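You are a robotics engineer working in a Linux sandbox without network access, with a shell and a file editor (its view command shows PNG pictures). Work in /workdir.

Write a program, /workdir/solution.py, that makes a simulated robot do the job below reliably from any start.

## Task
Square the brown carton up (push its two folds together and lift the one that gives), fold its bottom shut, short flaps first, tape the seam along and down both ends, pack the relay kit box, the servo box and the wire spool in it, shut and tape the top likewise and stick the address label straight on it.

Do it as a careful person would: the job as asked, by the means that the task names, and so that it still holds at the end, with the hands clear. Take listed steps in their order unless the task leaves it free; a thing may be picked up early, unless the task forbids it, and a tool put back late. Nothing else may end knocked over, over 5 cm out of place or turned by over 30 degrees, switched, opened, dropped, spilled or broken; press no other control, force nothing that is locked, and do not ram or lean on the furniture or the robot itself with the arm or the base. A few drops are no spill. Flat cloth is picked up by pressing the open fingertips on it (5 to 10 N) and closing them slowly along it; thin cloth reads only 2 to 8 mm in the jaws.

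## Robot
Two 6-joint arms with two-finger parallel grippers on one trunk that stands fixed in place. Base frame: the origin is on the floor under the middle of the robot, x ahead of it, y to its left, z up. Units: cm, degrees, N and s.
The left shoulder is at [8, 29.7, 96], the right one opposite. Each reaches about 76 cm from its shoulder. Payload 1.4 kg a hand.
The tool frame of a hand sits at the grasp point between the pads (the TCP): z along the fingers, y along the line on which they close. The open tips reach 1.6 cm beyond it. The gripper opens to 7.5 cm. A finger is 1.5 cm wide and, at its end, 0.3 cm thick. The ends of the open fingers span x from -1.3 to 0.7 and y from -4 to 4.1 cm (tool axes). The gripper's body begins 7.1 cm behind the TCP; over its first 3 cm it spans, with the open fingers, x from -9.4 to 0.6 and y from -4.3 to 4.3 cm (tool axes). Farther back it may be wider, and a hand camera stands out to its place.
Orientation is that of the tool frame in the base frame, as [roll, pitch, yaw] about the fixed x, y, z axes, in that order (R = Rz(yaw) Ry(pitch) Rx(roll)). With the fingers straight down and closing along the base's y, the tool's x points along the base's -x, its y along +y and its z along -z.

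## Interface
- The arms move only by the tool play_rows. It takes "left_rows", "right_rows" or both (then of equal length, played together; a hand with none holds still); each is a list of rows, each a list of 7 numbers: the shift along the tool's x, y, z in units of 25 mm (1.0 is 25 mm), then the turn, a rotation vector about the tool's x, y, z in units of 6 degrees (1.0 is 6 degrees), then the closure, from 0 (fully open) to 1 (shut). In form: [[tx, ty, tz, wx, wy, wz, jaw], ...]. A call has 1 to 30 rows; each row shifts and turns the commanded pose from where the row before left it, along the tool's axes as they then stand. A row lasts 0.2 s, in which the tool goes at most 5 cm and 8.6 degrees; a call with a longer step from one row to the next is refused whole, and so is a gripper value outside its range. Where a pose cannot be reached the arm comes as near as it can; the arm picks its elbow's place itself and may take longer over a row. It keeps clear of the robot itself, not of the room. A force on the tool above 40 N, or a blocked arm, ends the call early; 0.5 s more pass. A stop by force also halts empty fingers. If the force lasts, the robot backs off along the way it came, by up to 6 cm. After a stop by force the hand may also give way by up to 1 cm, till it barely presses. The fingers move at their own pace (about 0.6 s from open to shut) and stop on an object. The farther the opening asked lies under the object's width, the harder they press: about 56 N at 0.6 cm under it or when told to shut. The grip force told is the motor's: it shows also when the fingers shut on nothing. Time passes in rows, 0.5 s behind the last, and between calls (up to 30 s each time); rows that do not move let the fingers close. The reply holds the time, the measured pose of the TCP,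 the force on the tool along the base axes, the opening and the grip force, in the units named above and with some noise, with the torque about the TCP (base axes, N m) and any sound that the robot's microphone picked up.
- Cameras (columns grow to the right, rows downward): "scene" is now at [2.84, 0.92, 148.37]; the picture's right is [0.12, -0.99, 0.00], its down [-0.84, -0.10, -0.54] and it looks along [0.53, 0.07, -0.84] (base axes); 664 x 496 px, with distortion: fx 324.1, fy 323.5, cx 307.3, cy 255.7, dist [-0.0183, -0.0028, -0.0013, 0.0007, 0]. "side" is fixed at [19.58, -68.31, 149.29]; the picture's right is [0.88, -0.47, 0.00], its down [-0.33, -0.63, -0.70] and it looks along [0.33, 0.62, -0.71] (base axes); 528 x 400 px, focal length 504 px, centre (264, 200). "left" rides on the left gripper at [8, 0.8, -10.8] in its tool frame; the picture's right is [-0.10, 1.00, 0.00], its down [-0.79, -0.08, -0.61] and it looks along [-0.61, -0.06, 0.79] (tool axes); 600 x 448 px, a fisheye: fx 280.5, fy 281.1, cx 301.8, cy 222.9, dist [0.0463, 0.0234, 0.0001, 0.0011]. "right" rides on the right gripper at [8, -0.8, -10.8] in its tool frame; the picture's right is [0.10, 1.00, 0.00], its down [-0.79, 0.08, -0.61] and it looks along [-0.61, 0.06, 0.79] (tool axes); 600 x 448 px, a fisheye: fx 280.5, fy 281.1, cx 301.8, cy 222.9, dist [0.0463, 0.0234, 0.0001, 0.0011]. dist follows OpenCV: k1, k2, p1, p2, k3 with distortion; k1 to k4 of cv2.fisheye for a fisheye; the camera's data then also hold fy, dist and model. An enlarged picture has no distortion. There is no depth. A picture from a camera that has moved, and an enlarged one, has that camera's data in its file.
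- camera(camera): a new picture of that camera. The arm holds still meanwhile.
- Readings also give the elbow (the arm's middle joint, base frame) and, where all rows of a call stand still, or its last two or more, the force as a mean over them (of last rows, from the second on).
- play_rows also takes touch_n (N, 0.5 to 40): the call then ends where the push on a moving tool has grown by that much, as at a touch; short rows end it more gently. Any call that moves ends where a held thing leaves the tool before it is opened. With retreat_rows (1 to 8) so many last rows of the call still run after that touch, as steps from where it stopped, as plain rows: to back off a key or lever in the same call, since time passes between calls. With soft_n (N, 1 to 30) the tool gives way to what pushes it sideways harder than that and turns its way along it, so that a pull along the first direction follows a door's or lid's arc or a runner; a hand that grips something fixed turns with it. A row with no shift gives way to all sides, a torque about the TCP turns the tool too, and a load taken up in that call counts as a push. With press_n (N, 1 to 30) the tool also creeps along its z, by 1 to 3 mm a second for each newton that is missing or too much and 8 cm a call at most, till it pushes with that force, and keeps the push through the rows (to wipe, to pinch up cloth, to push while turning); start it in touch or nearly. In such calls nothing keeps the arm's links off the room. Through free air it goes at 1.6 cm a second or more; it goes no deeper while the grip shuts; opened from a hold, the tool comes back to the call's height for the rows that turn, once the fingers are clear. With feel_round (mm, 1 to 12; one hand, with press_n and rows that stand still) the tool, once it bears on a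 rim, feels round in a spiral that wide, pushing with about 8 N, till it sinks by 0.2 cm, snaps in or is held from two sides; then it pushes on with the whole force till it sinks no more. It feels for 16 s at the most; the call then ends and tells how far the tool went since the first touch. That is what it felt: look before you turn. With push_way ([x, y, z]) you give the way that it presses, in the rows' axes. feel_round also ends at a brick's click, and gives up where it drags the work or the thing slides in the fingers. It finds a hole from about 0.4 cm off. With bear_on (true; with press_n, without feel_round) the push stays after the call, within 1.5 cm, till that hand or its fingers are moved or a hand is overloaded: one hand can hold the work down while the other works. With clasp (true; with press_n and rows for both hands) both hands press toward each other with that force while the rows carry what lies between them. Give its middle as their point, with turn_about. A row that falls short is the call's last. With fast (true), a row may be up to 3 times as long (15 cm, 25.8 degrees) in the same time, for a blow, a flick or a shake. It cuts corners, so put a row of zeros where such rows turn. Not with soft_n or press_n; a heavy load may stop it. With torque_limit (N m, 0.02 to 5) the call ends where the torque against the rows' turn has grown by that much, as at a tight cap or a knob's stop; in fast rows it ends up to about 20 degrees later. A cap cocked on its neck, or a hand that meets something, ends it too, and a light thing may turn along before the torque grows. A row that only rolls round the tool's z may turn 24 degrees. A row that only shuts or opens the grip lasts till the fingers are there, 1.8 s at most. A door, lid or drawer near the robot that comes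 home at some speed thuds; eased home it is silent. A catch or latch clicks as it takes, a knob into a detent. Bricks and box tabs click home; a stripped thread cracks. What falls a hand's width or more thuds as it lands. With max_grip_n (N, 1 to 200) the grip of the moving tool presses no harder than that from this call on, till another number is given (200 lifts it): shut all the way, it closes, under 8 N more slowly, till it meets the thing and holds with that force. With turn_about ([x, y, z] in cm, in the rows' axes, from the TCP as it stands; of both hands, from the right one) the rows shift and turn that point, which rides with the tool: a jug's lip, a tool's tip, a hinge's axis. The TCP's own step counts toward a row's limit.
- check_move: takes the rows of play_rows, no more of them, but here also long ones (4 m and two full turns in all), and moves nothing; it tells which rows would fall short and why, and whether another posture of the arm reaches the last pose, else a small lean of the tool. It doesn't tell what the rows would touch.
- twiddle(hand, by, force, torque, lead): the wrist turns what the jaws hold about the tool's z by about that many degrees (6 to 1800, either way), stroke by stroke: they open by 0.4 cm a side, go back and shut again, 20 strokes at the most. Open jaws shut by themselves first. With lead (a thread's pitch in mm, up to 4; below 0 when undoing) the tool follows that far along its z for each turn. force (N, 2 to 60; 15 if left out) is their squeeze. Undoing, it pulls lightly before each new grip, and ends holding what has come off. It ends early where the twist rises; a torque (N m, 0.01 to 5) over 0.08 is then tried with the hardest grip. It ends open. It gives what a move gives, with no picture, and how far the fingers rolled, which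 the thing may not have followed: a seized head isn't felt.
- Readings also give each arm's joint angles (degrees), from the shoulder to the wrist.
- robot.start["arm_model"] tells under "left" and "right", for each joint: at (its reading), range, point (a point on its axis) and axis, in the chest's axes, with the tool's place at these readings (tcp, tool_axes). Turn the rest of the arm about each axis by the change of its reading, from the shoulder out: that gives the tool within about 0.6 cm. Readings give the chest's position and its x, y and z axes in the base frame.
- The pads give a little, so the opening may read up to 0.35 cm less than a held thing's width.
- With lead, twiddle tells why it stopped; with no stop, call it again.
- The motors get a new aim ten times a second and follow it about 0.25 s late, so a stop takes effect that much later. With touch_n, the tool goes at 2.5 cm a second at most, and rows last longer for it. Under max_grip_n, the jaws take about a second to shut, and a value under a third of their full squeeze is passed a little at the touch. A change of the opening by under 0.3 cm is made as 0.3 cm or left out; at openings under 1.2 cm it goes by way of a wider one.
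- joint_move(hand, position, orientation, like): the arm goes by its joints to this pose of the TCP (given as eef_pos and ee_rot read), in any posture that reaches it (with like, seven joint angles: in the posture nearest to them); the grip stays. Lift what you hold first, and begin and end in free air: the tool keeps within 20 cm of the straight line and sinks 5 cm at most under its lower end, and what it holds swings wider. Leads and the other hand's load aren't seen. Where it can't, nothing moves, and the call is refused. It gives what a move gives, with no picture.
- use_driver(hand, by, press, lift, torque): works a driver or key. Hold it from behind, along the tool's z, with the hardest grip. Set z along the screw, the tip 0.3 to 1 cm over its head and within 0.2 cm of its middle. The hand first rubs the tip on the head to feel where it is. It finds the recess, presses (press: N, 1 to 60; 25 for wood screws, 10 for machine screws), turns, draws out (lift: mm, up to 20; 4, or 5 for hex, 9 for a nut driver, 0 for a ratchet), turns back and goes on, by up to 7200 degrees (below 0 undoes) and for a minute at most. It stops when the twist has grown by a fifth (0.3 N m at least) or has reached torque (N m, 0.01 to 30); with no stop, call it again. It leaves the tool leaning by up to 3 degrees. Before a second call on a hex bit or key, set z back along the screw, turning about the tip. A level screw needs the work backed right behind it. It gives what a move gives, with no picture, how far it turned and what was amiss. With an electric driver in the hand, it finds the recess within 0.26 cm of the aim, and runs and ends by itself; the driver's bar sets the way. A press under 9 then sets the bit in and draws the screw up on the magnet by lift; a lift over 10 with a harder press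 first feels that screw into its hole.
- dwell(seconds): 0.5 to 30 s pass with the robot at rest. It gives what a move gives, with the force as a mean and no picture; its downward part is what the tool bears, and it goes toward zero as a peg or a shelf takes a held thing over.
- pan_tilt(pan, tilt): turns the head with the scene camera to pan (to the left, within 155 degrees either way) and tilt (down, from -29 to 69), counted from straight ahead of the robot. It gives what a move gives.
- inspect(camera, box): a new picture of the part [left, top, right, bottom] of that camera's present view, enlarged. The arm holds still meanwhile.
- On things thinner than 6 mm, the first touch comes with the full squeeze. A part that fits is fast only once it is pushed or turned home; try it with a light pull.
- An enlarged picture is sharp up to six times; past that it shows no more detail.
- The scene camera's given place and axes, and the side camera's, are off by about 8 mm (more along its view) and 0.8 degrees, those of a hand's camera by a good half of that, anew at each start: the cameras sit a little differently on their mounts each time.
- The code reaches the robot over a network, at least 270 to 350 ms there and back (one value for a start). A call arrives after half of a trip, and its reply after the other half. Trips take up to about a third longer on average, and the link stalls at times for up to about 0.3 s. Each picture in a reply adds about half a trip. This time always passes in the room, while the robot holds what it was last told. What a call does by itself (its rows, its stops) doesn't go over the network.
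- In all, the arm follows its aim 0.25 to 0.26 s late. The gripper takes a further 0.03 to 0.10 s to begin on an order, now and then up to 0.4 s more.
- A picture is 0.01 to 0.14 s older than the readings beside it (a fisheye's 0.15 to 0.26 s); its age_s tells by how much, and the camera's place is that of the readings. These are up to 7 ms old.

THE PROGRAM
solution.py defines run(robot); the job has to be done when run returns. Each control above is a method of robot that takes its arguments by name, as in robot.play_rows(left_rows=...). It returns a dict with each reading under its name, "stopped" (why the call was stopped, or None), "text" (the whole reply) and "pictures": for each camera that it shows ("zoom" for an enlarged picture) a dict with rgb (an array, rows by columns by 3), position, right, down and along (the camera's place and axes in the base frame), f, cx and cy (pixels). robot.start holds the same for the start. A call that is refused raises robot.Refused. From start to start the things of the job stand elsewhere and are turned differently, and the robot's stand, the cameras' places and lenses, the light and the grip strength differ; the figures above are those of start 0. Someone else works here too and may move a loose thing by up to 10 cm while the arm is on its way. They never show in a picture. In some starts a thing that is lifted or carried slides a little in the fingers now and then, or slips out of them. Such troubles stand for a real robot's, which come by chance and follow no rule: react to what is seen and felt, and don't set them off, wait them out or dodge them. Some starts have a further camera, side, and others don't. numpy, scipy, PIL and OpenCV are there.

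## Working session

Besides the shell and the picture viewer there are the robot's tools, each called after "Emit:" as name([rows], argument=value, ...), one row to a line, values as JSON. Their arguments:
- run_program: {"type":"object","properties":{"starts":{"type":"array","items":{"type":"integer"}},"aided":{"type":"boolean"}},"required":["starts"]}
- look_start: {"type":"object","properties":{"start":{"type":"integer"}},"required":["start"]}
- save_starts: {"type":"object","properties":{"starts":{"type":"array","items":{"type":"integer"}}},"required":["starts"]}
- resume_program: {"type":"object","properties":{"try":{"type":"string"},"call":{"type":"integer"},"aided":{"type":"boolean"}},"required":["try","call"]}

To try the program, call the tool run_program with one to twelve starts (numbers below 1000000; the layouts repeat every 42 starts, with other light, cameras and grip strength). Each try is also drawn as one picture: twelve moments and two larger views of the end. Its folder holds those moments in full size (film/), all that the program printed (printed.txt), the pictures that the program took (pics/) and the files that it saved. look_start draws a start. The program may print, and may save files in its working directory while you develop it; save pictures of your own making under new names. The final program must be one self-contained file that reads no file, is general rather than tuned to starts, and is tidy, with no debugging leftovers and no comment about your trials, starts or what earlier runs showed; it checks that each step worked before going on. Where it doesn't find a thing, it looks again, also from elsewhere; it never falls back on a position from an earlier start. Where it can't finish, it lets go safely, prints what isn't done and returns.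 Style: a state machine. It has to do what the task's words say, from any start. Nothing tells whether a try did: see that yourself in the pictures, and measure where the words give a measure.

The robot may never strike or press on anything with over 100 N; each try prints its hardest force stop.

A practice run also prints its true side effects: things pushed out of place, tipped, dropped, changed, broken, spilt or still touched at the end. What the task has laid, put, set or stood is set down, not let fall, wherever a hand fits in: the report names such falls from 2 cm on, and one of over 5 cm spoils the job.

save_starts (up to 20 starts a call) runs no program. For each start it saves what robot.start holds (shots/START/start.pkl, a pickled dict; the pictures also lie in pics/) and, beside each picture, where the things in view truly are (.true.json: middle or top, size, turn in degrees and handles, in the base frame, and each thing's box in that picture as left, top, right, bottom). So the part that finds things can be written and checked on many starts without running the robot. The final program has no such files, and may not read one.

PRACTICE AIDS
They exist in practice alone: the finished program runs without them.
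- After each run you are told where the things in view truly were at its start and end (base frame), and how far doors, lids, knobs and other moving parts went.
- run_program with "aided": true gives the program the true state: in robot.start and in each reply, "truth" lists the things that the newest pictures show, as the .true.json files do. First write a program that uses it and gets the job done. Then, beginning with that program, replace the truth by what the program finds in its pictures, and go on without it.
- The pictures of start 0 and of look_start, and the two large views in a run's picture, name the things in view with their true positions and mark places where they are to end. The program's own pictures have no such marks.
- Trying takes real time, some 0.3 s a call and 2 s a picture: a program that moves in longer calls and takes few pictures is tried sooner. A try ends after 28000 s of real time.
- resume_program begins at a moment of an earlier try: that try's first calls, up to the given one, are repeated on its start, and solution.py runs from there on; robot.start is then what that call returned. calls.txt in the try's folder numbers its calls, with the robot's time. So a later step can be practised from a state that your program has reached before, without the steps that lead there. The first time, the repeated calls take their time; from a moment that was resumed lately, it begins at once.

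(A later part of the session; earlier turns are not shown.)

Emit:
run_program(starts=[21,23,25,34,36,38,39,41,0,1,2,3], aided=true)

```text
start 21: the program crashed; ended at 2029 s after 818 calls; force stops 0; side effects: none; picture: runs/073_start21/film.png
truly, at the start (base frame, cm): relay kit box middle [47.8, -8.3, 75.5], turned -79.0 degrees; brown carton inside top [32.0, -17.7, 81.8], turned -132.0 degrees; servo box middle [64.2, -5.1, 75.7], turned 149.0 degrees; wire spool middle [56.4, 0.8, 75.6], turned -105.0 degrees; address label middle [60.2, -23.6, 81.5], turned -125.0 degrees; brown carton back wall middle [25.3, -31.9, 75.1], turned to 178.0 degrees (shut 90.0, open 0.0); brown carton back top flap middle [32.0, -37.8, 75.1], turned to 0.0 degrees (shut 90.0, open 0.0); brown carton left bottom flap middle [31.0, -12.8, 74.8], turned to 0.0 degrees (shut 90.0, open 0.0); brown carton front top flap middle [41.9, -26.6, 74.2], turned to 0.0 degrees (shut 90.0, open 0.0); brown carton left wall middle [37.3, -18.4, 74.8], turned to 2.0 degrees (shut 90.0, open 0.0); brown carton left top flap middle [43.7, -24.1, 74.8], turned to 0.0 degrees (shut 90.0, open 0.0); brown carton back bottom flap middle [18.7, -26.0, 75.1], turned to 0.0 degrees (shut 90.0, open 0.0); brown carton front bottom flap middle [28.7, -14.8, 74.2], turned to 0.0 degrees (shut 90.0, open 0.0); label feeder middle [62.3, -25.1, 77.7], turned -125.0 degrees; red tape gun middle [12.0, -59.2, 76.9], turned -33.0 degrees; leaflet middle [47.5, -68.1, 87.3], turned -138.0 degrees
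truly, at the end (base frame, cm): brown carton middle [46.1, -18.9, 79.2], turned -42.0 degrees; relay kit box middle [39.6, -18.1, 76.2], turned 135.0 degrees; brown carton inside top [41.0, -24.6, 74.8], turned -42.0 degrees; servo box middle [37.9, -27.0, 76.3], turned 140.0 degrees; wire spool middle [45.2, -23.7, 76.2], turned 107.0 degrees; address label middle [43.0, -22.3, 84.6], turned -131.0 degrees
truly, parts that move: brown carton back wall turns from 90 (shut) to 0 (open) degrees: 178 at the start, 45 to 178 on the way, 91.8 at the end; brown carton back top flap turns from 90 (shut) to 0 (open) degrees: 0 at the start, -1 to 90.3 on the way, 90 at the end; brown carton left bottom flap turns from 90 (shut) to 0 (open) degrees: 0 at the start, 0 to 143.4 on the way, 89.7 at the end; brown carton front top flap turns from 90 (shut) to 0 (open) degrees: 0 at the start, -20.8 to 90.3 on the way, 90.3 at the end; brown carton left wall turns from 90 (shut) to 0 (open) degrees: 2 at the start, 2 to 135 on the way, 88.2 at the end; brown carton left top flap turns from 90 (shut) to 0 (open) degrees: 0 at the start, -6.2 to 141.5 on the way, 90 at the end; brown carton back bottom flap turns from 90 (shut) to 0 (open) degrees: 0 at the start, -26.9 to 90.3 on the way, 90 at the end; brown carton front bottom flap turns from 90 (shut) to 0 (open) degrees: 0 at the start, -1.5 to 90.3 on the way, 90 at the end
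end None True ['Done: the label is 1 degrees off the seam.']
Traceback (most recent call last):
  File "solution.py", line 2720, in run
    if QUIET: robot.pan_tilt(pan=150, tilt=-25)
              ~~~~~~~~~~~~~~^^^^^^^^^^^^^^^^^^^
Refused: the controller broke the call off; the robot may have moved

start 23: the program ran to its end; ended at 1581 s after 578 calls; force stops 0; side effects: none; picture: runs/073_start23/film.png
truly, at the start (base frame, cm): brown carton middle [39.5, -8.5, 74.2], turned -90.0 degrees; relay kit box middle [41.6, 21.1, 75.5], turned -92.0 degrees; brown carton inside top [35.0, -8.5, 81.8], turned -90.0 degrees; servo box middle [25.5, 7.0, 75.7], turned 37.0 degrees; wire spool middle [27.4, 26.7, 75.6], turned 25.0 degrees; address label middle [50.5, 12.5, 81.5], turned -90.0 degrees; label feeder middle [53.1, 12.5, 77.7], turned -90.0 degrees; brown carton back bottom flap middle [30.6, -23.5, 75.1], turned to 0.0 degrees (shut 90.0, open 0.0); brown carton front bottom flap middle [30.6, -8.5, 74.2], turned to 0.0 degrees (shut 90.0, open 0.0); brown carton left bottom flap middle [31.0, -5.5, 74.8], turned to 0.0 degrees (shut 90.0, open 0.0); brown carton back wall middle [39.5, -23.5, 75.1], turned to 178.0 degrees (shut 90.0, open 0.0); brown carton left wall middle [39.5, -5.5, 74.8], turned to 2.0 degrees (shut 90.0, open 0.0); brown carton right bottom flap middle [31.0, -26.5, 74.4], turned to -0.0 degrees (shut 90.0, open 0.0); brown carton right wall middle [39.5, -26.5, 74.4], turned to 2.0 degrees (shut 90.0, open 0.0); brown carton back top flap middle [48.4, -23.5, 75.1], turned to 0.0 degrees (shut 90.0, open 0.0); brown carton left top flap middle [48.0, -5.5, 74.8], turned to 0.0 degrees (shut 90.0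, open 0.0)
truly, at the end (base frame, cm): brown carton middle [48.8, -9.9, 79.2], turned -44.0 degrees; relay kit box middle [50.3, -17.5, 76.2], turned -45.0 degrees; brown carton inside top [43.5, -15.4, 74.8], turned -44.0 degrees; servo box middle [40.6, -17.4, 76.3], turned -45.0 degrees; wire spool middle [44.1, -11.8, 76.2], turned -14.0 degrees; address label middle [41.4, -16.8, 84.5], turned -134.0 degrees
truly, parts that move: brown carton back bottom flap turns from 90 (shut) to 0 (open) degrees: 0 at the start, -16.2 to 90.3 on the way, 90 at the end; brown carton front bottom flap turns from 90 (shut) to 0 (open) degrees: 0 at the start, 0 to 90.3 on the way, 90 at the end; brown carton left bottom flap turns from 90 (shut) to 0 (open) degrees: 0 at the start, -0.6 to 145.9 on the way, 89.7 at the end; brown carton back wall turns from 90 (shut) to 0 (open) degrees: 178 at the start, 45 to 178 on the way, 91.5 at the end; brown carton left wall turns from 90 (shut) to 0 (open) degrees: 2 at the start, 2 to 135 on the way, 88.5 at the end; brown carton right bottom flap turns from 90 (shut) to 0 (open) degrees: -0 at the start, -0 to 148.1 on the way, 89.7 at the end; brown carton right wall turns from 90 (shut) to 0 (open) degrees: 2 at the start, 2 to 135 on the way, 88.5 at the end; brown carton back top flap turns from 90 (shut) to 0 (open) degrees: 0 at the start, -0.9 to 90.3 on the way, 90.1 at the end
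end None True ['Done: the label is 0 degrees off the seam.']

start 25: the program ran to its end; ended at 1659 s after 615 calls; force stops 0; side effects: none; picture: runs/073_start25/film.png
truly, at the start (base frame, cm): brown carton middle [49.5, -3.5, 74.2], turned -90.0 degrees; relay kit box middle [51.0, 13.0, 75.5], turned -76.0 degrees; brown carton inside top [45.0, -3.5, 81.8], turned -90.0 degrees; servo box middle [35.4, 14.6, 75.7], turned -153.0 degrees; wire spool middle [40.2, 26.9, 75.6], turned 135.0 degrees; address label middle [60.5, 17.5, 81.5], turned -90.0 degrees; brown carton front bottom flap middle [40.6, -3.5, 74.2], turned to 0.0 degrees (shut 90.0, open 0.0); brown carton left bottom flap middle [41.0, -0.5, 74.8], turned to 0.0 degrees (shut 90.0, open 0.0); brown carton back bottom flap middle [40.6, -18.5, 75.1], turned to 0.0 degrees (shut 90.0, open 0.0); brown carton right bottom flap middle [41.0, -21.5, 74.4], turned to -0.0 degrees (shut 90.0, open 0.0); brown carton left wall middle [49.5, -0.5, 74.8], turned to 2.0 degrees (shut 90.0, open 0.0); brown carton back wall middle [49.5, -18.5, 75.1], turned to 178.0 degrees (shut 90.0, open 0.0); brown carton right wall middle [49.5, -21.5, 74.4], turned to 2.0 degrees (shut 90.0, open 0.0); brown carton left top flap middle [58.0, -0.5, 74.8], turned to 0.0 degrees (shut 90.0, open 0.0); brown carton front top flap middle [58.4, -3.5, 74.2], turned to 0.0 degrees (shut 90.0, open 0.0); brown carton back top flap middle [58.4, -18.5, 75.1], turned to 0.0 degrees (shut 90.0, open 0.0)
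truly, at the end (base frame, cm): brown carton middle [49.5, -7.0, 79.2], turned -44.0 degrees; relay kit box middle [50.1, -14.3, 76.2], turned -44.0 degrees; brown carton inside top [44.1, -12.5, 74.8], turned -44.0 degrees; servo box middle [42.1, -16.2, 76.3], turned -45.0 degrees; wire spool middle [45.6, -8.3, 76.2], turned 94.0 degrees; address label middle [46.1, -10.7, 84.5], turned -134.0 degrees
truly, parts that move: brown carton front bottom flap turns from 90 (shut) to 0 (open) degrees: 0 at the start, -2 to 90.3 on the way, 90 at the end; brown carton left bottom flap turns from 90 (shut) to 0 (open) degrees: 0 at the start, 0 to 150.8 on the way, 89.7 at the end; brown carton back bottom flap turns from 90 (shut) to 0 (open) degrees: 0 at the start, -15.9 to 90.3 on the way, 90 at the end; brown carton right bottom flap turns from 90 (shut) to 0 (open) degrees: -0 at the start, -0 to 148 on the way, 89.7 at the end; brown carton left wall turns from 90 (shut) to 0 (open) degrees: 2 at the start, 2 to 135 on the way, 88 at the end; brown carton back wall turns from 90 (shut) to 0 (open) degrees: 178 at the start, 45 to 178 on the way, 92 at the end; brown carton right wall turns from 90 (shut) to 0 (open) degrees: 2 at the start, 2 to 135 on the way, 88 at the end; brown carton left top flap turns from 90 (shut) to 0 (open) degrees: 0 at the start, -1.3 to 147.7 on the way, 90 at the end
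end None True ['pick: the flap was missed', 'pick: the flap was missed', 'Done: the label is 4 degrees off the seam.']

start 34: the program ran to its end; ended at 1777 s after 636 calls; force stops 0; side effects: none; picture: runs/073_start34/film.png
truly, at the start (base frame, cm): relay kit box middle [50.8, 13.6, 75.5], turned 5.0 degrees; brown carton inside top [47.7, -7.5, 81.8], turned -111.0 degrees; servo box middle [34.7, 10.8, 75.7], turned 136.0 degrees; wire spool middle [58.7, 24.5, 75.6], turned -70.0 degrees; address label middle [60.5, 12.5, 81.5], turned -90.0 degrees; brown carton back bottom flap middle [38.3, -19.9, 75.1], turned to 0.0 degrees (shut 90.0, open 0.0); brown carton front bottom flap middle [43.6, -5.9, 74.2], turned to 0.0 degrees (shut 90.0, open 0.0); brown carton right bottom flap middle [37.6, -22.9, 74.4], turned to -0.0 degrees (shut 90.0, open 0.0); brown carton left bottom flap middle [45.0, -3.2, 74.8], turned to 0.0 degrees (shut 90.0, open 0.0); brown carton back wall middle [46.6, -23.1, 75.1], turned to 178.0 degrees (shut 90.0, open 0.0); brown carton right wall middle [45.6, -25.9, 74.4], turned to 2.0 degrees (shut 90.0, open 0.0); brown carton left wall middle [53.0, -6.2, 74.8], turned to 2.0 degrees (shut 90.0, open 0.0); label feeder middle [63.1, 12.5, 77.7], turned -90.0 degrees; brown carton back top flap middle [54.9, -26.2, 75.1], turned to 0.0 degrees (shut 90.0, open 0.0); brown carton right top flap middle [53.5, -28.9, 74.4], turned to -0.0 degrees (shut 90.0, open 0.0); brown carton front top flap middle [60.2, -12.2, 74.2], turned to 0.0 degrees (shut 90.0, open 0.0)
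truly, at the end (base frame, cm): brown carton middle [49.3, -6.0, 79.2], turned -39.0 degrees; relay kit box middle [51.6, -12.8, 76.2], turned 142.0 degrees; brown carton inside top [44.5, -12.0, 74.8], turned -39.0 degrees; servo box middle [41.1, -14.0, 76.3], turned 136.0 degrees; wire spool middle [45.2, -7.6, 76.2], turned 153.0 degrees; address label middle [46.5, -9.5, 84.6], turned -129.0 degrees
truly, parts that move: brown carton back bottom flap turns from 90 (shut) to 0 (open) degrees: 0 at the start, -14.3 to 90.4 on the way, 90 at the end; brown carton front bottom flap turns from 90 (shut) to 0 (open) degrees: 0 at the start, -5.8 to 90.4 on the way, 90 at the end; brown carton right bottom flap turns from 90 (shut) to 0 (open) degrees: -0 at the start, -1.6 to 150.4 on the way, 89.7 at the end; brown carton left bottom flap turns from 90 (shut) to 0 (open) degrees: 0 at the start, -0.5 to 146.6 on the way, 89.7 at the end; brown carton back wall turns from 90 (shut) to 0 (open) degrees: 178 at the start, 45 to 178 on the way, 91.6 at the end; brown carton right wall turns from 90 (shut) to 0 (open) degrees: 2 at the start, 2 to 135 on the way, 88.4 at the end; brown carton left wall turns from 90 (shut) to 0 (open) degrees: 2 at the start, 2 to 135 on the way, 88.4 at the end; brown carton back top flap turns from 90 (shut) to 0 (open) degrees: 0 at the start, -1 to 90.3 on the way, 90 at the end
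end None True ['Done: the label is 0 degrees off the seam.']

start 36: the program ran to its end; ended at 1813 s after 685 calls; force stops 0; side effects: none; picture: runs/073_start36/film.png
truly, at the start (base frame, cm): relay kit box middle [46.0, 28.1, 75.5], turned 68.0 degrees; brown carton inside top [45.5, -10.4, 81.8], turned -95.0 degrees; servo box middle [43.8, 15.2, 75.7], turned 72.0 degrees; wire spool middle [54.9, 13.2, 75.6], turned 113.0 degrees; address label middle [67.4, 12.8, 81.5], turned -129.0 degrees; brown carton front bottom flap middle [41.1, -10.0, 74.2], turned to 0.0 degrees (shut 90.0, open 0.0); brown carton left bottom flap middle [41.8, -7.1, 74.8], turned to 0.0 degrees (shut 90.0, open 0.0); brown carton back bottom flap middle [39.8, -25.0, 75.1], turned to 0.0 degrees (shut 90.0, open 0.0); brown carton right bottom flap middle [40.0, -28.0, 74.4], turned to -0.0 degrees (shut 90.0, open 0.0); brown carton left wall middle [50.2, -7.8, 74.8], turned to 2.0 degrees (shut 90.0, open 0.0); brown carton back wall middle [48.7, -25.7, 75.1], turned to 178.0 degrees (shut 90.0, open 0.0); brown carton right wall middle [48.4, -28.8, 74.4], turned to 2.0 degrees (shut 90.0, open 0.0); brown carton left top flap middle [58.7, -8.5, 74.8], turned to 0.0 degrees (shut 90.0, open 0.0); brown carton front top flap middle [58.8, -11.6, 74.2], turned to 0.0 degrees (shut 90.0, open 0.0); brown carton back top flap middle [57.5, -26.5, 75.1], turned to 0.0 degrees (shut 90.0, open 0.0); brown carton right top flap middle [56.9, -29.5, 74.4], turned to -0.0 degrees (shut 90.0, open 0.0)
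truly, at the end (base frame, cm): brown carton middle [52.1, -3.3, 79.2], turned -39.0 degrees; brown carton inside top [47.3, -9.3, 74.8], turned -39.0 degrees; servo box middle [46.1, -13.1, 76.3], turned -35.0 degrees; wire spool middle [48.4, -5.2, 76.2], turned -20.0 degrees; address label middle [45.8, -11.5, 84.5], turned -128.0 degrees
truly, parts that move: brown carton front bottom flap turns from 90 (shut) to 0 (open) degrees: 0 at the start, -8.8 to 90.4 on the way, 90 at the end; brown carton left bottom flap turns from 90 (shut) to 0 (open) degrees: 0 at the start, 0 to 148.5 on the way, 89.7 at the end; brown carton back bottom flap turns from 90 (shut) to 0 (open) degrees: 0 at the start, -13.5 to 90.4 on the way, 90 at the end; brown carton right bottom flap turns from 90 (shut) to 0 (open) degrees: -0 at the start, -0 to 151.2 on the way, 89.7 at the end; brown carton left wall turns from 90 (shut) to 0 (open) degrees: 2 at the start, 2 to 135 on the way, 87.8 at the end; brown carton back wall turns from 90 (shut) to 0 (open) degrees: 178 at the start, 45 to 178 on the way, 92.2 at the end; brown carton right wall turns from 90 (shut) to 0 (open) degrees: 2 at the start, 2 to 135 on the way, 87.8 at the end; brown carton left top flap turns from 90 (shut) to 0 (open) degrees: 0 at the start, -0.2 to 145 on the way, 90 at the end
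end None True ['square_up: the carton stayed flat', 'true_up: there is no room to work on the carton', 'pick: the servo box is not where it was', 'Done: the label is 1 degrees off the seam.']

start 38: the program ran to its end; ended at 1649 s after 577 calls; force stops 1, the hardest at 41 N; side effects: none; picture: runs/073_start38/film.png
truly, at the start (base frame, cm): relay kit box middle [40.3, 12.3, 75.5], turned 83.0 degrees; brown carton inside top [41.3, -7.3, 81.8], turned -88.0 degrees; servo box middle [37.2, 29.9, 75.7], turned -163.0 degrees; wire spool middle [29.0, 18.2, 75.6], turned -153.0 degrees; address label middle [52.2, 17.3, 81.5], turned -71.0 degrees; brown carton left bottom flap middle [37.1, -4.4, 74.8], turned to 0.0 degrees (shut 90.0, open 0.0); brown carton front bottom flap middle [36.8, -7.4, 74.2], turned to 0.0 degrees (shut 90.0, open 0.0); brown carton left wall middle [45.6, -4.1, 74.8], turned to 2.0 degrees (shut 90.0, open 0.0); brown carton back bottom flap middle [37.4, -22.4, 75.1], turned to 0.0 degrees (shut 90.0, open 0.0); brown carton right bottom flap middle [38.0, -25.4, 74.4], turned to -0.0 degrees (shut 90.0, open 0.0); brown carton back wall middle [46.3, -22.1, 75.1], turned to 178.0 degrees (shut 90.0, open 0.0); brown carton right wall middle [46.4, -25.1, 74.4], turned to 2.0 degrees (shut 90.0, open 0.0); brown carton left top flap middle [54.1, -3.7, 74.8], turned to 0.0 degrees (shut 90.0, open 0.0); brown carton front top flap middle [54.6, -6.7, 74.2], turned to 0.0 degrees (shut 90.0, open 0.0); brown carton back top flap middle [55.2, -21.7, 75.1], turned to 0.0 degrees (shut 90.0, open 0.0); brown carton right top flap middle [54.9, -24.7, 74.4], turned to -0.0 degrees (shut 90.0, open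 0.0)
truly, at the end (base frame, cm): brown carton middle [58.4, 10.8, 86.5], turned 17.0 degrees; relay kit box middle [67.4, 4.1, 77.3], turned 17.0 degrees; brown carton inside top [59.6, 6.9, 78.6], turned 17.0 degrees; servo box middle [60.4, 1.6, 77.2], turned -160.0 degrees; wire spool middle [59.6, 5.9, 79.5], turned -140.0 degrees; address label middle [52.2, 17.3, 81.5], turned -71.0 degrees
truly, parts that move: brown carton left bottom flap turns from 90 (shut) to 0 (open) degrees: 0 at the start, 0 to 146 on the way, 89.7 at the end; brown carton front bottom flap turns from 90 (shut) to 0 (open) degrees: 0 at the start, -0.7 to 90.4 on the way, 90 at the end; brown carton left wall turns from 90 (shut) to 0 (open) degrees: 2 at the start, 2 to 135 on the way, 88.5 at the end; brown carton back bottom flap turns from 90 (shut) to 0 (open) degrees: 0 at the start, -12.5 to 90.4 on the way, 90 at the end; brown carton right bottom flap turns from 90 (shut) to 0 (open) degrees: -0 at the start, -0 to 151.1 on the way, 89.7 at the end; brown carton back wall turns from 90 (shut) to 0 (open) degrees: 178 at the start, 45 to 178 on the way, 91.5 at the end; brown carton right wall turns from 90 (shut) to 0 (open) degrees: 2 at the start, 2 to 135 on the way, 88.5 at the end; brown carton left top flap turns from 90 (shut) to 0 (open) degrees: 0 at the start, 0 to 143.3 on the way, 90 at the end
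end None True ['tape: the tape is not laid all along', 'fetch_gun: there is no room to work on the carton', 'fetch_gun: there is no room to work on the carton', 'fetch_gun: there is no room to work on the carton']

start 39: the program ran to its end; ended at 1766 s after 663 calls; force stops 0; side effects: none; picture: runs/073_start39/film.png
truly, at the start (base frame, cm): brown carton middle [44.5, -8.5, 74.2], turned -90.0 degrees; relay kit box middle [45.6, 21.3, 75.5], turned -139.0 degrees; brown carton inside top [40.0, -8.5, 81.8], turned -90.0 degrees; servo box middle [30.1, 21.6, 75.7], turned -2.0 degrees; wire spool middle [33.1, 6.5, 75.6], turned 139.0 degrees; address label middle [55.5, 12.5, 81.5], turned -90.0 degrees; brown carton left bottom flap middle [36.0, -5.5, 74.8], turned to 0.0 degrees (shut 90.0, open 0.0); brown carton front bottom flap middle [35.6, -8.5, 74.2], turned to 0.0 degrees (shut 90.0, open 0.0); brown carton back bottom flap middle [35.6, -23.5, 75.1], turned to 0.0 degrees (shut 90.0, open 0.0); brown carton left wall middle [44.5, -5.5, 74.8], turned to 2.0 degrees (shut 90.0, open 0.0); brown carton right bottom flap middle [36.0, -26.5, 74.4], turned to -0.0 degrees (shut 90.0, open 0.0); brown carton back wall middle [44.5, -23.5, 75.1], turned to 178.0 degrees (shut 90.0, open 0.0); label feeder middle [58.1, 12.5, 77.7], turned -90.0 degrees; brown carton right wall middle [44.5, -26.5, 74.4], turned to 2.0 degrees (shut 90.0, open 0.0); brown carton left top flap middle [53.0, -5.5, 74.8], turned to 0.0 degrees (shut 90.0, open 0.0); brown carton front top flap middle [53.4, -8.5, 74.2], turned to 0.0 degrees (shut 90.0, open 0.0)
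truly, at the end (base frame, cm): brown carton middle [49.6, -6.6, 79.2], turned -44.0 degrees; relay kit box middle [50.7, -13.2, 76.2], turned -44.0 degrees; brown carton inside top [44.3, -12.2, 74.8], turned -44.0 degrees; servo box middle [41.1, -14.5, 76.3], turned -44.0 degrees; wire spool middle [45.2, -7.9, 76.2], turned 18.0 degrees; address label middle [45.8, -10.2, 84.5], turned -134.0 degrees
truly, parts that move: brown carton left bottom flap turns from 90 (shut) to 0 (open) degrees: 0 at the start, -0.7 to 147.4 on the way, 89.7 at the end; brown carton front bottom flap turns from 90 (shut) to 0 (open) degrees: 0 at the start, -0.9 to 90.3 on the way, 90 at the end; brown carton back bottom flap turns from 90 (shut) to 0 (open) degrees: 0 at the start, -13.2 to 90.3 on the way, 90 at the end; brown carton left wall turns from 90 (shut) to 0 (open) degrees: 2 at the start, 2 to 135 on the way, 88.6 at the end; brown carton right bottom flap turns from 90 (shut) to 0 (open) degrees: -0 at the start, -0 to 146.8 on the way, 89.7 at the end; brown carton back wall turns from 90 (shut) to 0 (open) degrees: 178 at the start, 45 to 178 on the way, 91.4 at the end; brown carton right wall turns from 90 (shut) to 0 (open) degrees: 2 at the start, 2 to 135 on the way, 88.6 at the end; brown carton left top flap turns from 90 (shut) to 0 (open) degrees: 0 at the start, -0.7 to 144.2 on the way, 90 at the end
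end None True ['Done: the label is 0 degrees off the seam.']

start 41: the program ran to its end; ended at 1631 s after 596 calls; force stops 1, the hardest at 40 N; side effects: none; picture: runs/073_start41/film.png
truly, at the start (base frame, cm): relay kit box middle [38.3, 7.4, 75.5], turned -64.0 degrees; brown carton inside top [36.0, -9.2, 81.8], turned -103.0 degrees; servo box middle [34.7, 32.0, 75.7], turned -86.0 degrees; wire spool middle [47.0, 17.4, 75.6], turned -89.0 degrees; address label middle [60.2, 14.5, 81.5], turned -119.0 degrees; brown carton left bottom flap middle [32.7, -5.4, 74.8], turned to 0.0 degrees (shut 90.0, open 0.0); brown carton front bottom flap middle [31.7, -8.2, 74.2], turned to 0.0 degrees (shut 90.0, open 0.0); brown carton back bottom flap middle [28.4, -22.9, 75.1], turned to 0.0 degrees (shut 90.0, open 0.0); brown carton left wall middle [41.0, -7.3, 74.8], turned to 2.0 degrees (shut 90.0, open 0.0); brown carton right bottom flap middle [28.1, -25.9, 74.4], turned to -0.0 degrees (shut 90.0, open 0.0); brown carton back wall middle [37.0, -24.8, 75.1], turned to 178.0 degrees (shut 90.0, open 0.0); brown carton right wall middle [36.4, -27.8, 74.4], turned to 2.0 degrees (shut 90.0, open 0.0); brown carton left top flap middle [49.3, -9.2, 74.8], turned to 0.0 degrees (shut 90.0, open 0.0); brown carton front top flap middle [49.0, -12.2, 74.2], turned to 0.0 degrees (shut 90.0, open 0.0); brown carton back top flap middle [45.7, -26.8, 75.1], turned to 0.0 degrees (shut 90.0, open 0.0); brown carton right top flap middle [44.7, -29.6, 74.4], turned to -0.0 degrees (shut 90.0, open 0.0)
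truly, at the end (base frame, cm): brown carton middle [49.8, -6.7, 79.2], turned -44.0 degrees; relay kit box middle [50.6, -14.1, 76.2], turned 129.0 degrees; brown carton inside top [44.5, -12.2, 74.8], turned -44.0 degrees; servo box middle [40.8, -14.6, 76.3], turned -45.0 degrees; wire spool middle [44.7, -7.0, 76.3], turned 139.0 degrees; address label middle [45.9, -10.8, 84.5], turned -135.0 degrees
truly, parts that move: brown carton left bottom flap turns from 90 (shut) to 0 (open) degrees: 0 at the start, -2 to 143.2 on the way, 89.7 at the end; brown carton front bottom flap turns from 90 (shut) to 0 (open) degrees: 0 at the start, -0.2 to 90.3 on the way, 90 at the end; brown carton back bottom flap turns from 90 (shut) to 0 (open) degrees: 0 at the start, -21.4 to 90.3 on the way, 90 at the end; brown carton left wall turns from 90 (shut) to 0 (open) degrees: 2 at the start, 2 to 135 on the way, 88.4 at the end; brown carton right bottom flap turns from 90 (shut) to 0 (open) degrees: -0 at the start, -0 to 148 on the way, 89.7 at the end; brown carton back wall turns from 90 (shut) to 0 (open) degrees: 178 at the start, 45 to 178 on the way, 91.6 at the end; brown carton right wall turns from 90 (shut) to 0 (open) degrees: 2 at the start, 2 to 135 on the way, 88.4 at the end; brown carton left top flap turns from 90 (shut) to 0 (open) degrees: 0 at the start, -1.3 to 140.2 on the way, 89.9 at the end
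end None True ['Done: the label is 1 degrees off the seam.']

start 0: the program ran to its end; ended at 1681 s after 612 calls; force stops 1, the hardest at 46 N; side effects: none; picture: runs/073_start0/film.png
truly, at the start (base frame, cm): brown carton middle [43.0, -1.1, 74.2], turned -68.0 degrees; relay kit box middle [44.2, 27.8, 75.5], turned -30.0 degrees; brown carton inside top [38.8, -2.7, 81.8], turned -68.0 degrees; servo box middle [62.7, 29.7, 75.7], turned -36.0 degrees; wire spool middle [33.9, 23.0, 75.6], turned 68.0 degrees; address label middle [56.9, 17.0, 81.5], turned -90.0 degrees; brown carton left bottom flap middle [33.9, -1.5, 74.8], turned to 0.0 degrees (shut 90.0, open 0.0); brown carton front bottom flap middle [34.7, -4.4, 74.2], turned to 0.0 degrees (shut 90.0, open 0.0); brown carton left wall middle [41.8, 1.7, 74.8], turned to 2.0 degrees (shut 90.0, open 0.0); brown carton back bottom flap middle [40.4, -18.3, 75.1], turned to 0.0 degrees (shut 90.0, open 0.0); label feeder middle [59.5, 16.9, 77.7], turned -90.0 degrees; brown carton right bottom flap middle [41.8, -20.9, 74.4], turned to -0.0 degrees (shut 90.0, open 0.0); brown carton left top flap middle [49.7, 4.9, 74.8], turned to 0.0 degrees (shut 90.0, open 0.0); brown carton back wall middle [48.6, -15.0, 75.1], turned to 178.0 degrees (shut 90.0, open 0.0); brown carton front top flap middle [51.2, 2.3, 74.2], turned to 0.0 degrees (shut 90.0, open 0.0); brown carton right wall middle [49.7, -17.8, 74.4], turned to 2.0 degrees (shut 90.0, open 0.0)
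truly, at the end (base frame, cm): brown carton middle [50.6, -6.1, 79.2], turned -42.0 degrees; relay kit box middle [52.0, -13.1, 76.2], turned -48.0 degrees; brown carton inside top [45.4, -11.8, 74.8], turned -42.0 degrees; servo box middle [42.3, -14.5, 76.3], turned -42.0 degrees; wire spool middle [46.8, -7.9, 76.2], turned 32.0 degrees; address label middle [44.0, -13.7, 84.5], turned -133.0 degrees
truly, parts that move: brown carton left bottom flap turns from 90 (shut) to 0 (open) degrees: 0 at the start, 0 to 149.5 on the way, 89.7 at the end; brown carton front bottom flap turns from 90 (shut) to 0 (open) degrees: 0 at the start, 0 to 90.3 on the way, 90 at the end; brown carton left wall turns from 90 (shut) to 0 (open) degrees: 2 at the start, 2 to 135 on the way, 87.7 at the end; brown carton back bottom flap turns from 90 (shut) to 0 (open) degrees: 0 at the start, -16 to 90.3 on the way, 90 at the end; brown carton right bottom flap turns from 90 (shut) to 0 (open) degrees: -0 at the start, -0.4 to 148.5 on the way, 89.7 at the end; brown carton left top flap turns from 90 (shut) to 0 (open) degrees: 0 at the start, -0.7 to 144.8 on the way, 90 at the end; brown carton back wall turns from 90 (shut) to 0 (open) degrees: 178 at the start, 45 to 178 on the way, 92.3 at the end; brown carton front top flap turns from 90 (shut) to 0 (open) degrees: 0 at the start, -14.6 to 90.3 on the way, 90.3 at the end
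end None True ['Done: the label is 1 degrees off the seam.']

start 1: the program ran to its end; ended at 1743 s after 641 calls; force stops 0; side effects: none; picture: runs/073_start1/film.png
truly, at the start (base frame, cm): relay kit box middle [48.1, 17.3, 75.5], turned -75.0 degrees; brown carton inside top [49.4, -6.6, 81.8], turned -108.0 degrees; servo box middle [38.6, 17.2, 75.7], turned 132.0 degrees; wire spool middle [33.8, 4.4, 75.6], turned 9.0 degrees; address label middle [60.1, 17.9, 81.5], turned -90.0 degrees; brown carton back bottom flap middle [40.6, -19.5, 75.1], turned to 0.0 degrees (shut 90.0, open 0.0); brown carton left bottom flap middle [46.4, -2.5, 74.8], turned to 0.0 degrees (shut 90.0, open 0.0); brown carton right bottom flap middle [40.1, -22.5, 74.4], turned to -0.0 degrees (shut 90.0, open 0.0); brown carton front bottom flap middle [45.2, -5.3, 74.2], turned to 0.0 degrees (shut 90.0, open 0.0); label feeder middle [62.7, 17.9, 77.7], turned -90.0 degrees; brown carton back wall middle [49.1, -22.2, 75.1], turned to 178.0 degrees (shut 90.0, open 0.0); brown carton left wall middle [54.5, -5.1, 74.8], turned to 2.0 degrees (shut 90.0, open 0.0); brown carton right wall middle [48.1, -25.1, 74.4], turned to 2.0 degrees (shut 90.0, open 0.0); brown carton back top flap middle [57.5, -25.0, 75.1], turned to 0.0 degrees (shut 90.0, open 0.0); brown carton left top flap middle [62.6, -7.7, 74.8], turned to 0.0 degrees (shut 90.0, open 0.0); brown carton front top flap middle [62.1, -10.7, 74.2], turned to 0.0 degrees (shut 90.0, open 0.0)
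truly, at the end (base frame, cm): brown carton middle [49.5, -7.1, 79.2], turned -45.0 degrees; relay kit box middle [51.0, -14.4, 76.2], turned -48.0 degrees; brown carton inside top [44.1, -12.6, 74.8], turned -45.0 degrees; servo box middle [40.7, -14.8, 76.3], turned 134.0 degrees; wire spool middle [45.2, -8.4, 76.2], turned 118.0 degrees; address label middle [46.2, -10.8, 84.5], turned -135.0 degrees
truly, parts that move: brown carton back bottom flap turns from 90 (shut) to 0 (open) degrees: 0 at the start, -11.8 to 90.4 on the way, 90 at the end; brown carton left bottom flap turns from 90 (shut) to 0 (open) degrees: 0 at the start, 0 to 146.8 on the way, 89.7 at the end; brown carton right bottom flap turns from 90 (shut) to 0 (open) degrees: -0 at the start, -0 to 150.4 on the way, 89.7 at the end; brown carton front bottom flap turns from 90 (shut) to 0 (open) degrees: 0 at the start, -0.8 to 90.4 on the way, 90 at the end; brown carton back wall turns from 90 (shut) to 0 (open) degrees: 178 at the start, 45.1 to 178 on the way, 91.6 at the end; brown carton left wall turns from 90 (shut) to 0 (open) degrees: 2 at the start, 2 to 134.9 on the way, 88.4 at the end; brown carton right wall turns from 90 (shut) to 0 (open) degrees: 2 at the start, 2 to 134.9 on the way, 88.4 at the end; brown carton back top flap turns from 90 (shut) to 0 (open) degrees: 0 at the start, -1.1 to 90.4 on the way, 90 at the end
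end None True ['square_up: the carton stayed flat', 'Done: the label is 1 degrees off the seam.']

start 2: the program ran to its end; ended at 1703 s after 617 calls; force stops 1, the hardest at 40 N; side effects: none; picture: runs/073_start2/film.png
truly, at the start (base frame, cm): relay kit box middle [45.8, 27.1, 75.5], turned 157.0 degrees; brown carton inside top [48.2, -7.6, 81.8], turned -94.0 degrees; servo box middle [40.5, 9.1, 75.7], turned -84.0 degrees; wire spool middle [53.3, 16.7, 75.6], turned 79.0 degrees; address label middle [70.3, 13.2, 81.5], turned -68.0 degrees; brown carton front bottom flap middle [43.8, -7.3, 74.2], turned to 0.0 degrees (shut 90.0, open 0.0); brown carton left bottom flap middle [44.4, -4.4, 74.8], turned to 0.0 degrees (shut 90.0, open 0.0); brown carton back bottom flap middle [42.8, -22.3, 75.1], turned to 0.0 degrees (shut 90.0, open 0.0); brown carton right bottom flap middle [43.0, -25.3, 74.4], turned to -0.0 degrees (shut 90.0, open 0.0); brown carton left wall middle [52.9, -4.9, 74.8], turned to 2.0 degrees (shut 90.0, open 0.0); brown carton back wall middle [51.6, -22.9, 75.1], turned to 178.0 degrees (shut 90.0, open 0.0); brown carton right wall middle [51.4, -25.9, 74.4], turned to 2.0 degrees (shut 90.0, open 0.0)
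truly, at the end (base frame, cm): brown carton middle [52.9, -3.1, 79.2], turned -42.0 degrees; relay kit box middle [54.5, -9.9, 76.2], turned -50.0 degrees; brown carton inside top [47.8, -8.9, 74.8], turned -42.0 degrees; servo box middle [46.3, -12.4, 76.3], turned -36.0 degrees; wire spool middle [48.7, -5.0, 76.2], turned -51.0 degrees; address label middle [46.2, -10.5, 84.5], turned -132.0 degrees
truly, parts that move: brown carton front bottom flap turns from 90 (shut) to 0 (open) degrees: 0 at the start, -3.1 to 90.3 on the way, 90 at the end; brown carton left bottom flap turns from 90 (shut) to 0 (open) degrees: 0 at the start, -7.4 to 146.3 on the way, 89.7 at the end; brown carton back bottom flap turns from 90 (shut) to 0 (open) degrees: 0 at the start, -11 to 90.3 on the way, 90 at the end; brown carton right bottom flap turns from 90 (shut) to 0 (open) degrees: -0 at the start, -2 to 146.9 on the way, 89.7 at the end; brown carton left wall turns from 90 (shut) to 0 (open) degrees: 2 at the start, 2 to 129.5 on the way, 88.1 at the end; brown carton back wall turns from 90 (shut) to 0 (open) degrees: 178 at the start, 50.5 to 178 on the way, 91.9 at the end; brown carton right wall turns from 90 (shut) to 0 (open) degrees: 2 at the start, 2 to 129.5 on the way, 88.1 at the end; brown carton left top flap turns from 90 (shut) to 0 (open) degrees: 0 at the start, -1.2 to 137.9 on the way, 90 at the end
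end None True ['Done: the label is 0 degrees off the seam.']

start 3: the program ran to its end; ended at 1744 s after 650 calls; force stops 0; side effects: none; picture: runs/073_start3/film.png
truly, at the start (base frame, cm): brown carton middle [45.5, 3.5, 74.2], turned -97.0 degrees; relay kit box middle [53.6, 25.4, 75.5], turned -114.0 degrees; brown carton inside top [41.0, 4.0, 81.8], turned -97.0 degrees; servo box middle [43.3, 26.2, 75.7], turned 38.0 degrees; wire spool middle [65.6, 20.5, 75.6], turned 3.0 degrees; address label middle [64.7, 8.6, 81.5], turned -79.0 degrees; brown carton back bottom flap middle [34.9, -10.4, 75.1], turned to 0.0 degrees (shut 90.0, open 0.0); brown carton right bottom flap middle [35.0, -13.4, 74.4], turned to -0.0 degrees (shut 90.0, open 0.0); brown carton front bottom flap middle [36.6, 4.5, 74.2], turned to 0.0 degrees (shut 90.0, open 0.0); brown carton left bottom flap middle [37.4, 7.4, 74.8], turned to 0.0 degrees (shut 90.0, open 0.0); brown carton back wall middle [43.8, -11.4, 75.1], turned to 178.0 degrees (shut 90.0, open 0.0); brown carton right wall middle [43.4, -14.4, 74.4], turned to 2.0 degrees (shut 90.0, open 0.0); brown carton left wall middle [45.8, 6.5, 74.8], turned to 2.0 degrees (shut 90.0, open 0.0); brown carton back top flap middle [52.6, -12.4, 75.1], turned to 0.0 degrees (shut 90.0, open 0.0); brown carton right top flap middle [51.8, -15.4, 74.4], turned to -0.0 degrees (shut 90.0, open 0.0); brown carton front top flap middle [54.3, 2.5, 74.2], turned to 0.0 degrees (shut 90.0, open 0.0)
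truly, at the end (base frame, cm): brown carton middle [50.5, -9.7, 79.2], turned -50.0 degrees; relay kit box middle [51.1, -17.3, 76.2], turned -56.0 degrees; brown carton inside top [44.6, -14.7, 74.8], turned -50.0 degrees; servo box middle [40.5, -16.1, 76.3], turned -49.0 degrees; wire spool middle [46.2, -10.6, 76.2], turned -29.0 degrees; address label middle [46.4, -12.8, 84.5], turned -139.0 degrees
truly, parts that move: brown carton back bottom flap turns from 90 (shut) to 0 (open) degrees: 0 at the start, -16.2 to 90.4 on the way, 90 at the end; brown carton right bottom flap turns from 90 (shut) to 0 (open) degrees: -0 at the start, -0 to 146.5 on the way, 89.7 at the end; brown carton front bottom flap turns from 90 (shut) to 0 (open) degrees: 0 at the start, -3.6 to 90.4 on the way, 90 at the end; brown carton left bottom flap turns from 90 (shut) to 0 (open) degrees: 0 at the start, -0.9 to 147.6 on the way, 89.7 at the end; brown carton back wall turns from 90 (shut) to 0 (open) degrees: 178 at the start, 45.2 to 178 on the way, 90.7 at the end; brown carton right wall turns from 90 (shut) to 0 (open) degrees: 2 at the start, 2 to 134.8 on the way, 89.3 at the end; brown carton left wall turns from 90 (shut) to 0 (open) degrees: 2 at the start, 2 to 134.8 on the way, 89.3 at the end; brown carton back top flap turns from 90 (shut) to 0 (open) degrees: 0 at the start, -2.3 to 90.3 on the way, 90 at the end
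end None True ['Done: the label is 0 degrees off the seam.']
```

```bash
cd /workdir
tail -4 runs/073_start21/calls.txt | cut -c1-200; tail -3 runs/073_start21/log.txt; echo; tail -32 runs/073_start38/log.txt | cut -c1-170; grep -c . runs/073_start38/tape.txt
```

```text
808 2019.5 s joint_move
809 2020.5 s joint_move
810 2020.8 s inspect
811 2025.6 s dwell
  in rel[-5.5  4.1  1.9 -3.8  0. ] ser[-0.9 -3.7  2.   1.2  4. ] wir[  2.4   3.6   1.9 -31.8   7. ]
Done: the label is 1 degrees off the seam.
end None @817 t=2025 real=9284 cpu=182

  in rel[ 5.7  3.7  1.9 -4.1  0. ] ser[-1.2 -4.   2.  -2.1  4. ] wir[-2.3  4.4  1.9 27.9  6. ]
fold_long @452 t=1249
  bring [ 43.  -14.8 -49.9] 1.1 cpu0
  see [ 42.7 -14.8 -49. ] t0 c91 f[53 89 52 88 90 90 90 90] off [-0.3  0.   0.9]
  in rel[ 5.8  3.7  1.9 -4.   0. ] ser[-1.1 -4.   2.  -1.   4. ] wir[-2.2  4.4  1.9 29.   6. ]
fold_long @472 t=1311
fetch_gun @473 t=1312
  bring [ 42.7 -14.8 -49. ] 1.4 cpu0
  close gun [-0.1 -0.1]
tape @483 t=1332
  aside 0.7 True
  aside 0.8 True
  see [62.3  5.1 24.1] t0 c81 f[90 90 90 90 90 90 90 90] off [19.6 19.9 73.1]
  in rel[ 4.2 -3.   3.  -7.1 32. ] ser[-3.2 -2.4  2.9 -4.1 32. ] wir[-2.2  1.9  5.2 15.9 32. ]
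tape: the tape is not laid all along
fetch_gun @545 t=1485 ('rip', 17) ('snap', 2) ('thud', 2)
  see [62.   5.1 23.5] t0 c80 f[62 90 67 90 90 90 90 90] off [-0.3 -0.  -0.6]
  in rel[ 4.6 -3.   3.  -6.5 32. ] ser[-2.9 -2.5  2.9 -3.5 32. ] wir[-1.9  1.7  5.2 16.5 32. ]
fetch_gun: there is no room to work on the carton
fetch_gun @550 t=1522
  in rel[ 4.5 -3.   3.  -6.5 32. ] ser[-2.9 -2.5  2.9 -3.5 32. ] wir[-1.9  1.7  5.2 16.5 32. ]
fetch_gun: there is no room to work on the carton
fetch_gun @557 t=1560
  in rel[ 4.5 -3.   3.  -6.5 32. ] ser[-2.9 -2.5  2.9 -3.5 32. ] wir[-1.9  1.7  5.2 16.5 32. ]
fetch_gun: there is no room to work on the carton
fetch_gun @564 t=1599
  in rel[ 4.4 -3.   3.  -6.5 32. ] ser[-3.  -2.5  2.9 -3.5 32. ] wir[-2.   1.8  5.2 16.5 32. ]
fetch_gun: there is no room to work on the carton
fetch_gun @571 t=1638
Not done: the step "fetch_gun" and those after it.
  in rel[ 4.6 -2.9  3.  -5.9 32. ] ser[-2.8 -2.5  2.9 -2.9 32. ] wir[-1.9  1.8  5.2 17.1 32. ]
end None @576 t=1645 real=2172 cpu=393
69
```

View /workdir/runs/073_start38/film.png

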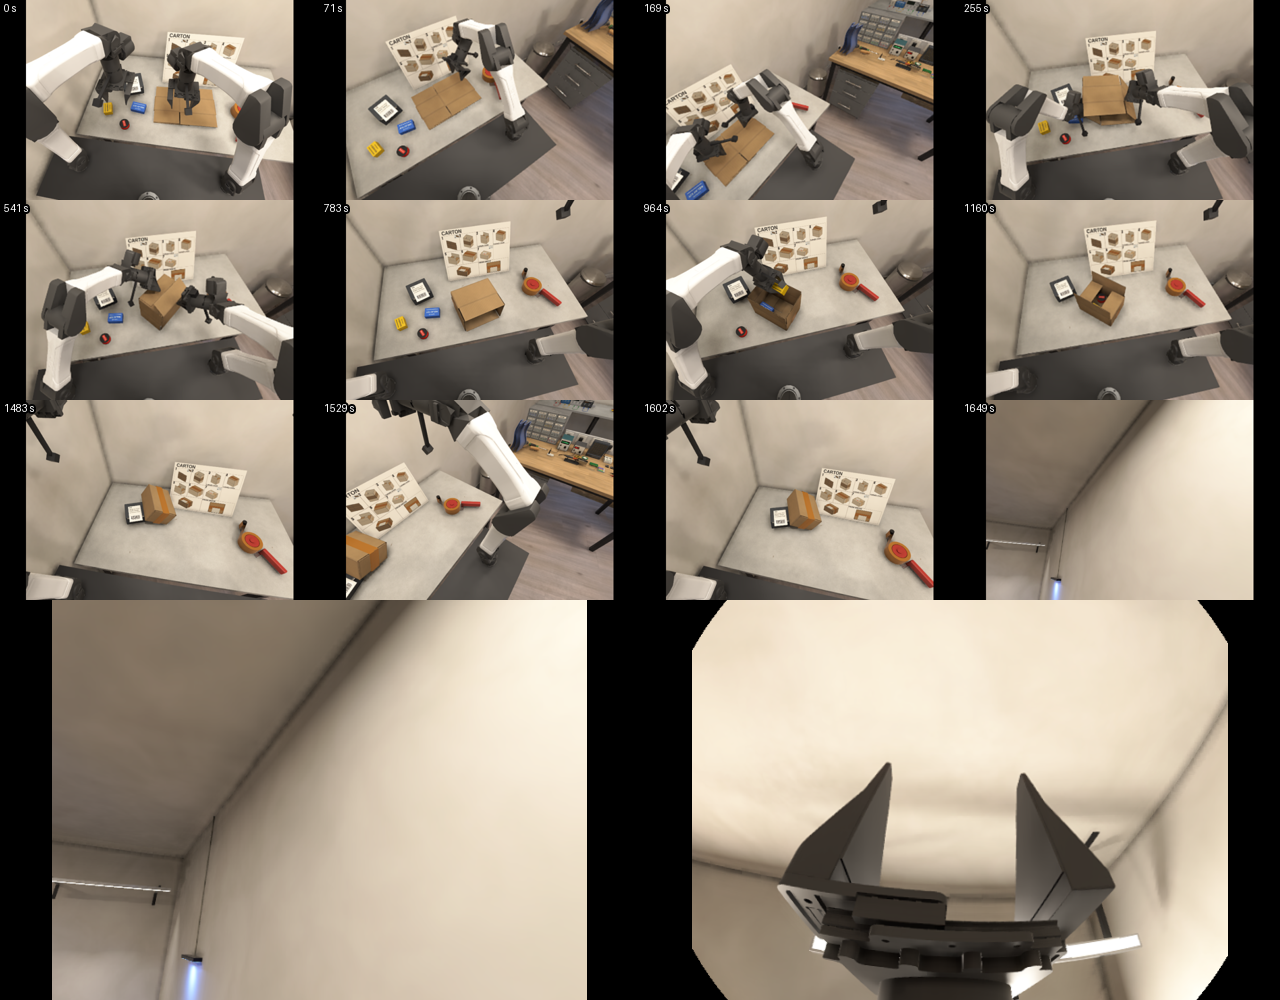

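```bash
cd /workdir && grep -h "^end" runs/073_start*/log.txt | cut -c1-60; grep -c refused runs/073_start21/text.txt; awk '{print $4}' runs/073_start21/calls.txt | sort | uniq -c; grep -v "^  in \|^  see\|^  bring\|^  close" runs/073_start21/log.txt | tail -22 | cut -c1-170; tail -45 runs/073_start21/calls.txt | awk '{printf "%s:%s:%s ", $1,$2,$4}'
```

```text
end None @611 t=1677 real=2140 cpu=146
end None @640 t=1739 real=2078 cpu=165
end None @616 t=1699 real=2005 cpu=159
end None @817 t=2025 real=9284 cpu=182
end None @577 t=1577 real=1927 cpu=128
end None @614 t=1655 real=2026 cpu=128
end None @649 t=1740 real=7018 cpu=159
end None @635 t=1773 real=2085 cpu=169
end None @684 t=1809 real=2108 cpu=181
end None @576 t=1645 real=2172 cpu=393
end None @662 t=1763 real=7159 cpu=176
end None @595 t=1627 real=1906 cpu=129
0
    105 camera
     14 dwell
    118 inspect
      7 joint_move
     83 pan_tilt
    484 play_rows
pick @495 t=1256
turn_round @499 t=1260
pick @512 t=1296
put @521 t=1312
check_in @531 t=1338
pick @534 t=1346
fold_short @535 t=1348
  STOP@548 stopped in row 1 (left hand): the held thing left the tool; the commanded pose is now the measured one
fold_long @557 t=1434
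fold_long @586 t=1527
fold_long @606 t=1596
fetch_gun @607 t=1597
tape @654 t=1685
  aside -0.5 True
  aside -0.2 True
return_gun @711 t=1837 ('rip', 17) ('snap', 1)
peel @778 t=1934
stick @787 t=1959
smooth @798 t=1987
check_label @809 t=2011
Done: the label is 1 degrees off the seam.
end None @817 t=2025 real=9284 cpu=182
767:1920.1:inspect 768:1921.8:pan_tilt 769:1922.2:camera 770:1922.7:inspect 771:1925.3:pan_tilt 772:1925.6:camera 773:1926.1:inspect 774:1929.7:play_rows 775:1932.3:pan_tilt 776:1932.6:camera 777:1933.2:inspect 778:1934.5:play_rows 779:1937.8:play_rows 780:1939.8:pan_tilt 781:1940.1:camera 782:1940.6:inspect 783:1947.6:play_rows 784:1951.0:play_rows 785:1953.0:play_rows 786:1958.7:play_rows 787:1959.7:play_rows 788:1962.4:play_rows 789:1962.7:inspect 790:1963.3:inspect 791:1969.7:play_rows 792:1973.8:play_rows 793:1976.5:play_rows 794:1978.1:play_rows 795:1983.8:dwell 796:1986.0:play_rows 797:1987.1:play_rows 798:1992.5:dwell 799:1995.7:play_rows 800:1996.7:joint_move 801:1998.0:play_rows 802:2003.5:dwell 803:2004.8:play_rows 804:2010.0:dwell 805:2011.1:play_rows 806:2016.5:dwell 807:2018.4:play_rows 808:2019.5:joint_move 809:2020.5:joint_move 810:2020.8:inspect 811:2025.6:dwell 
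```

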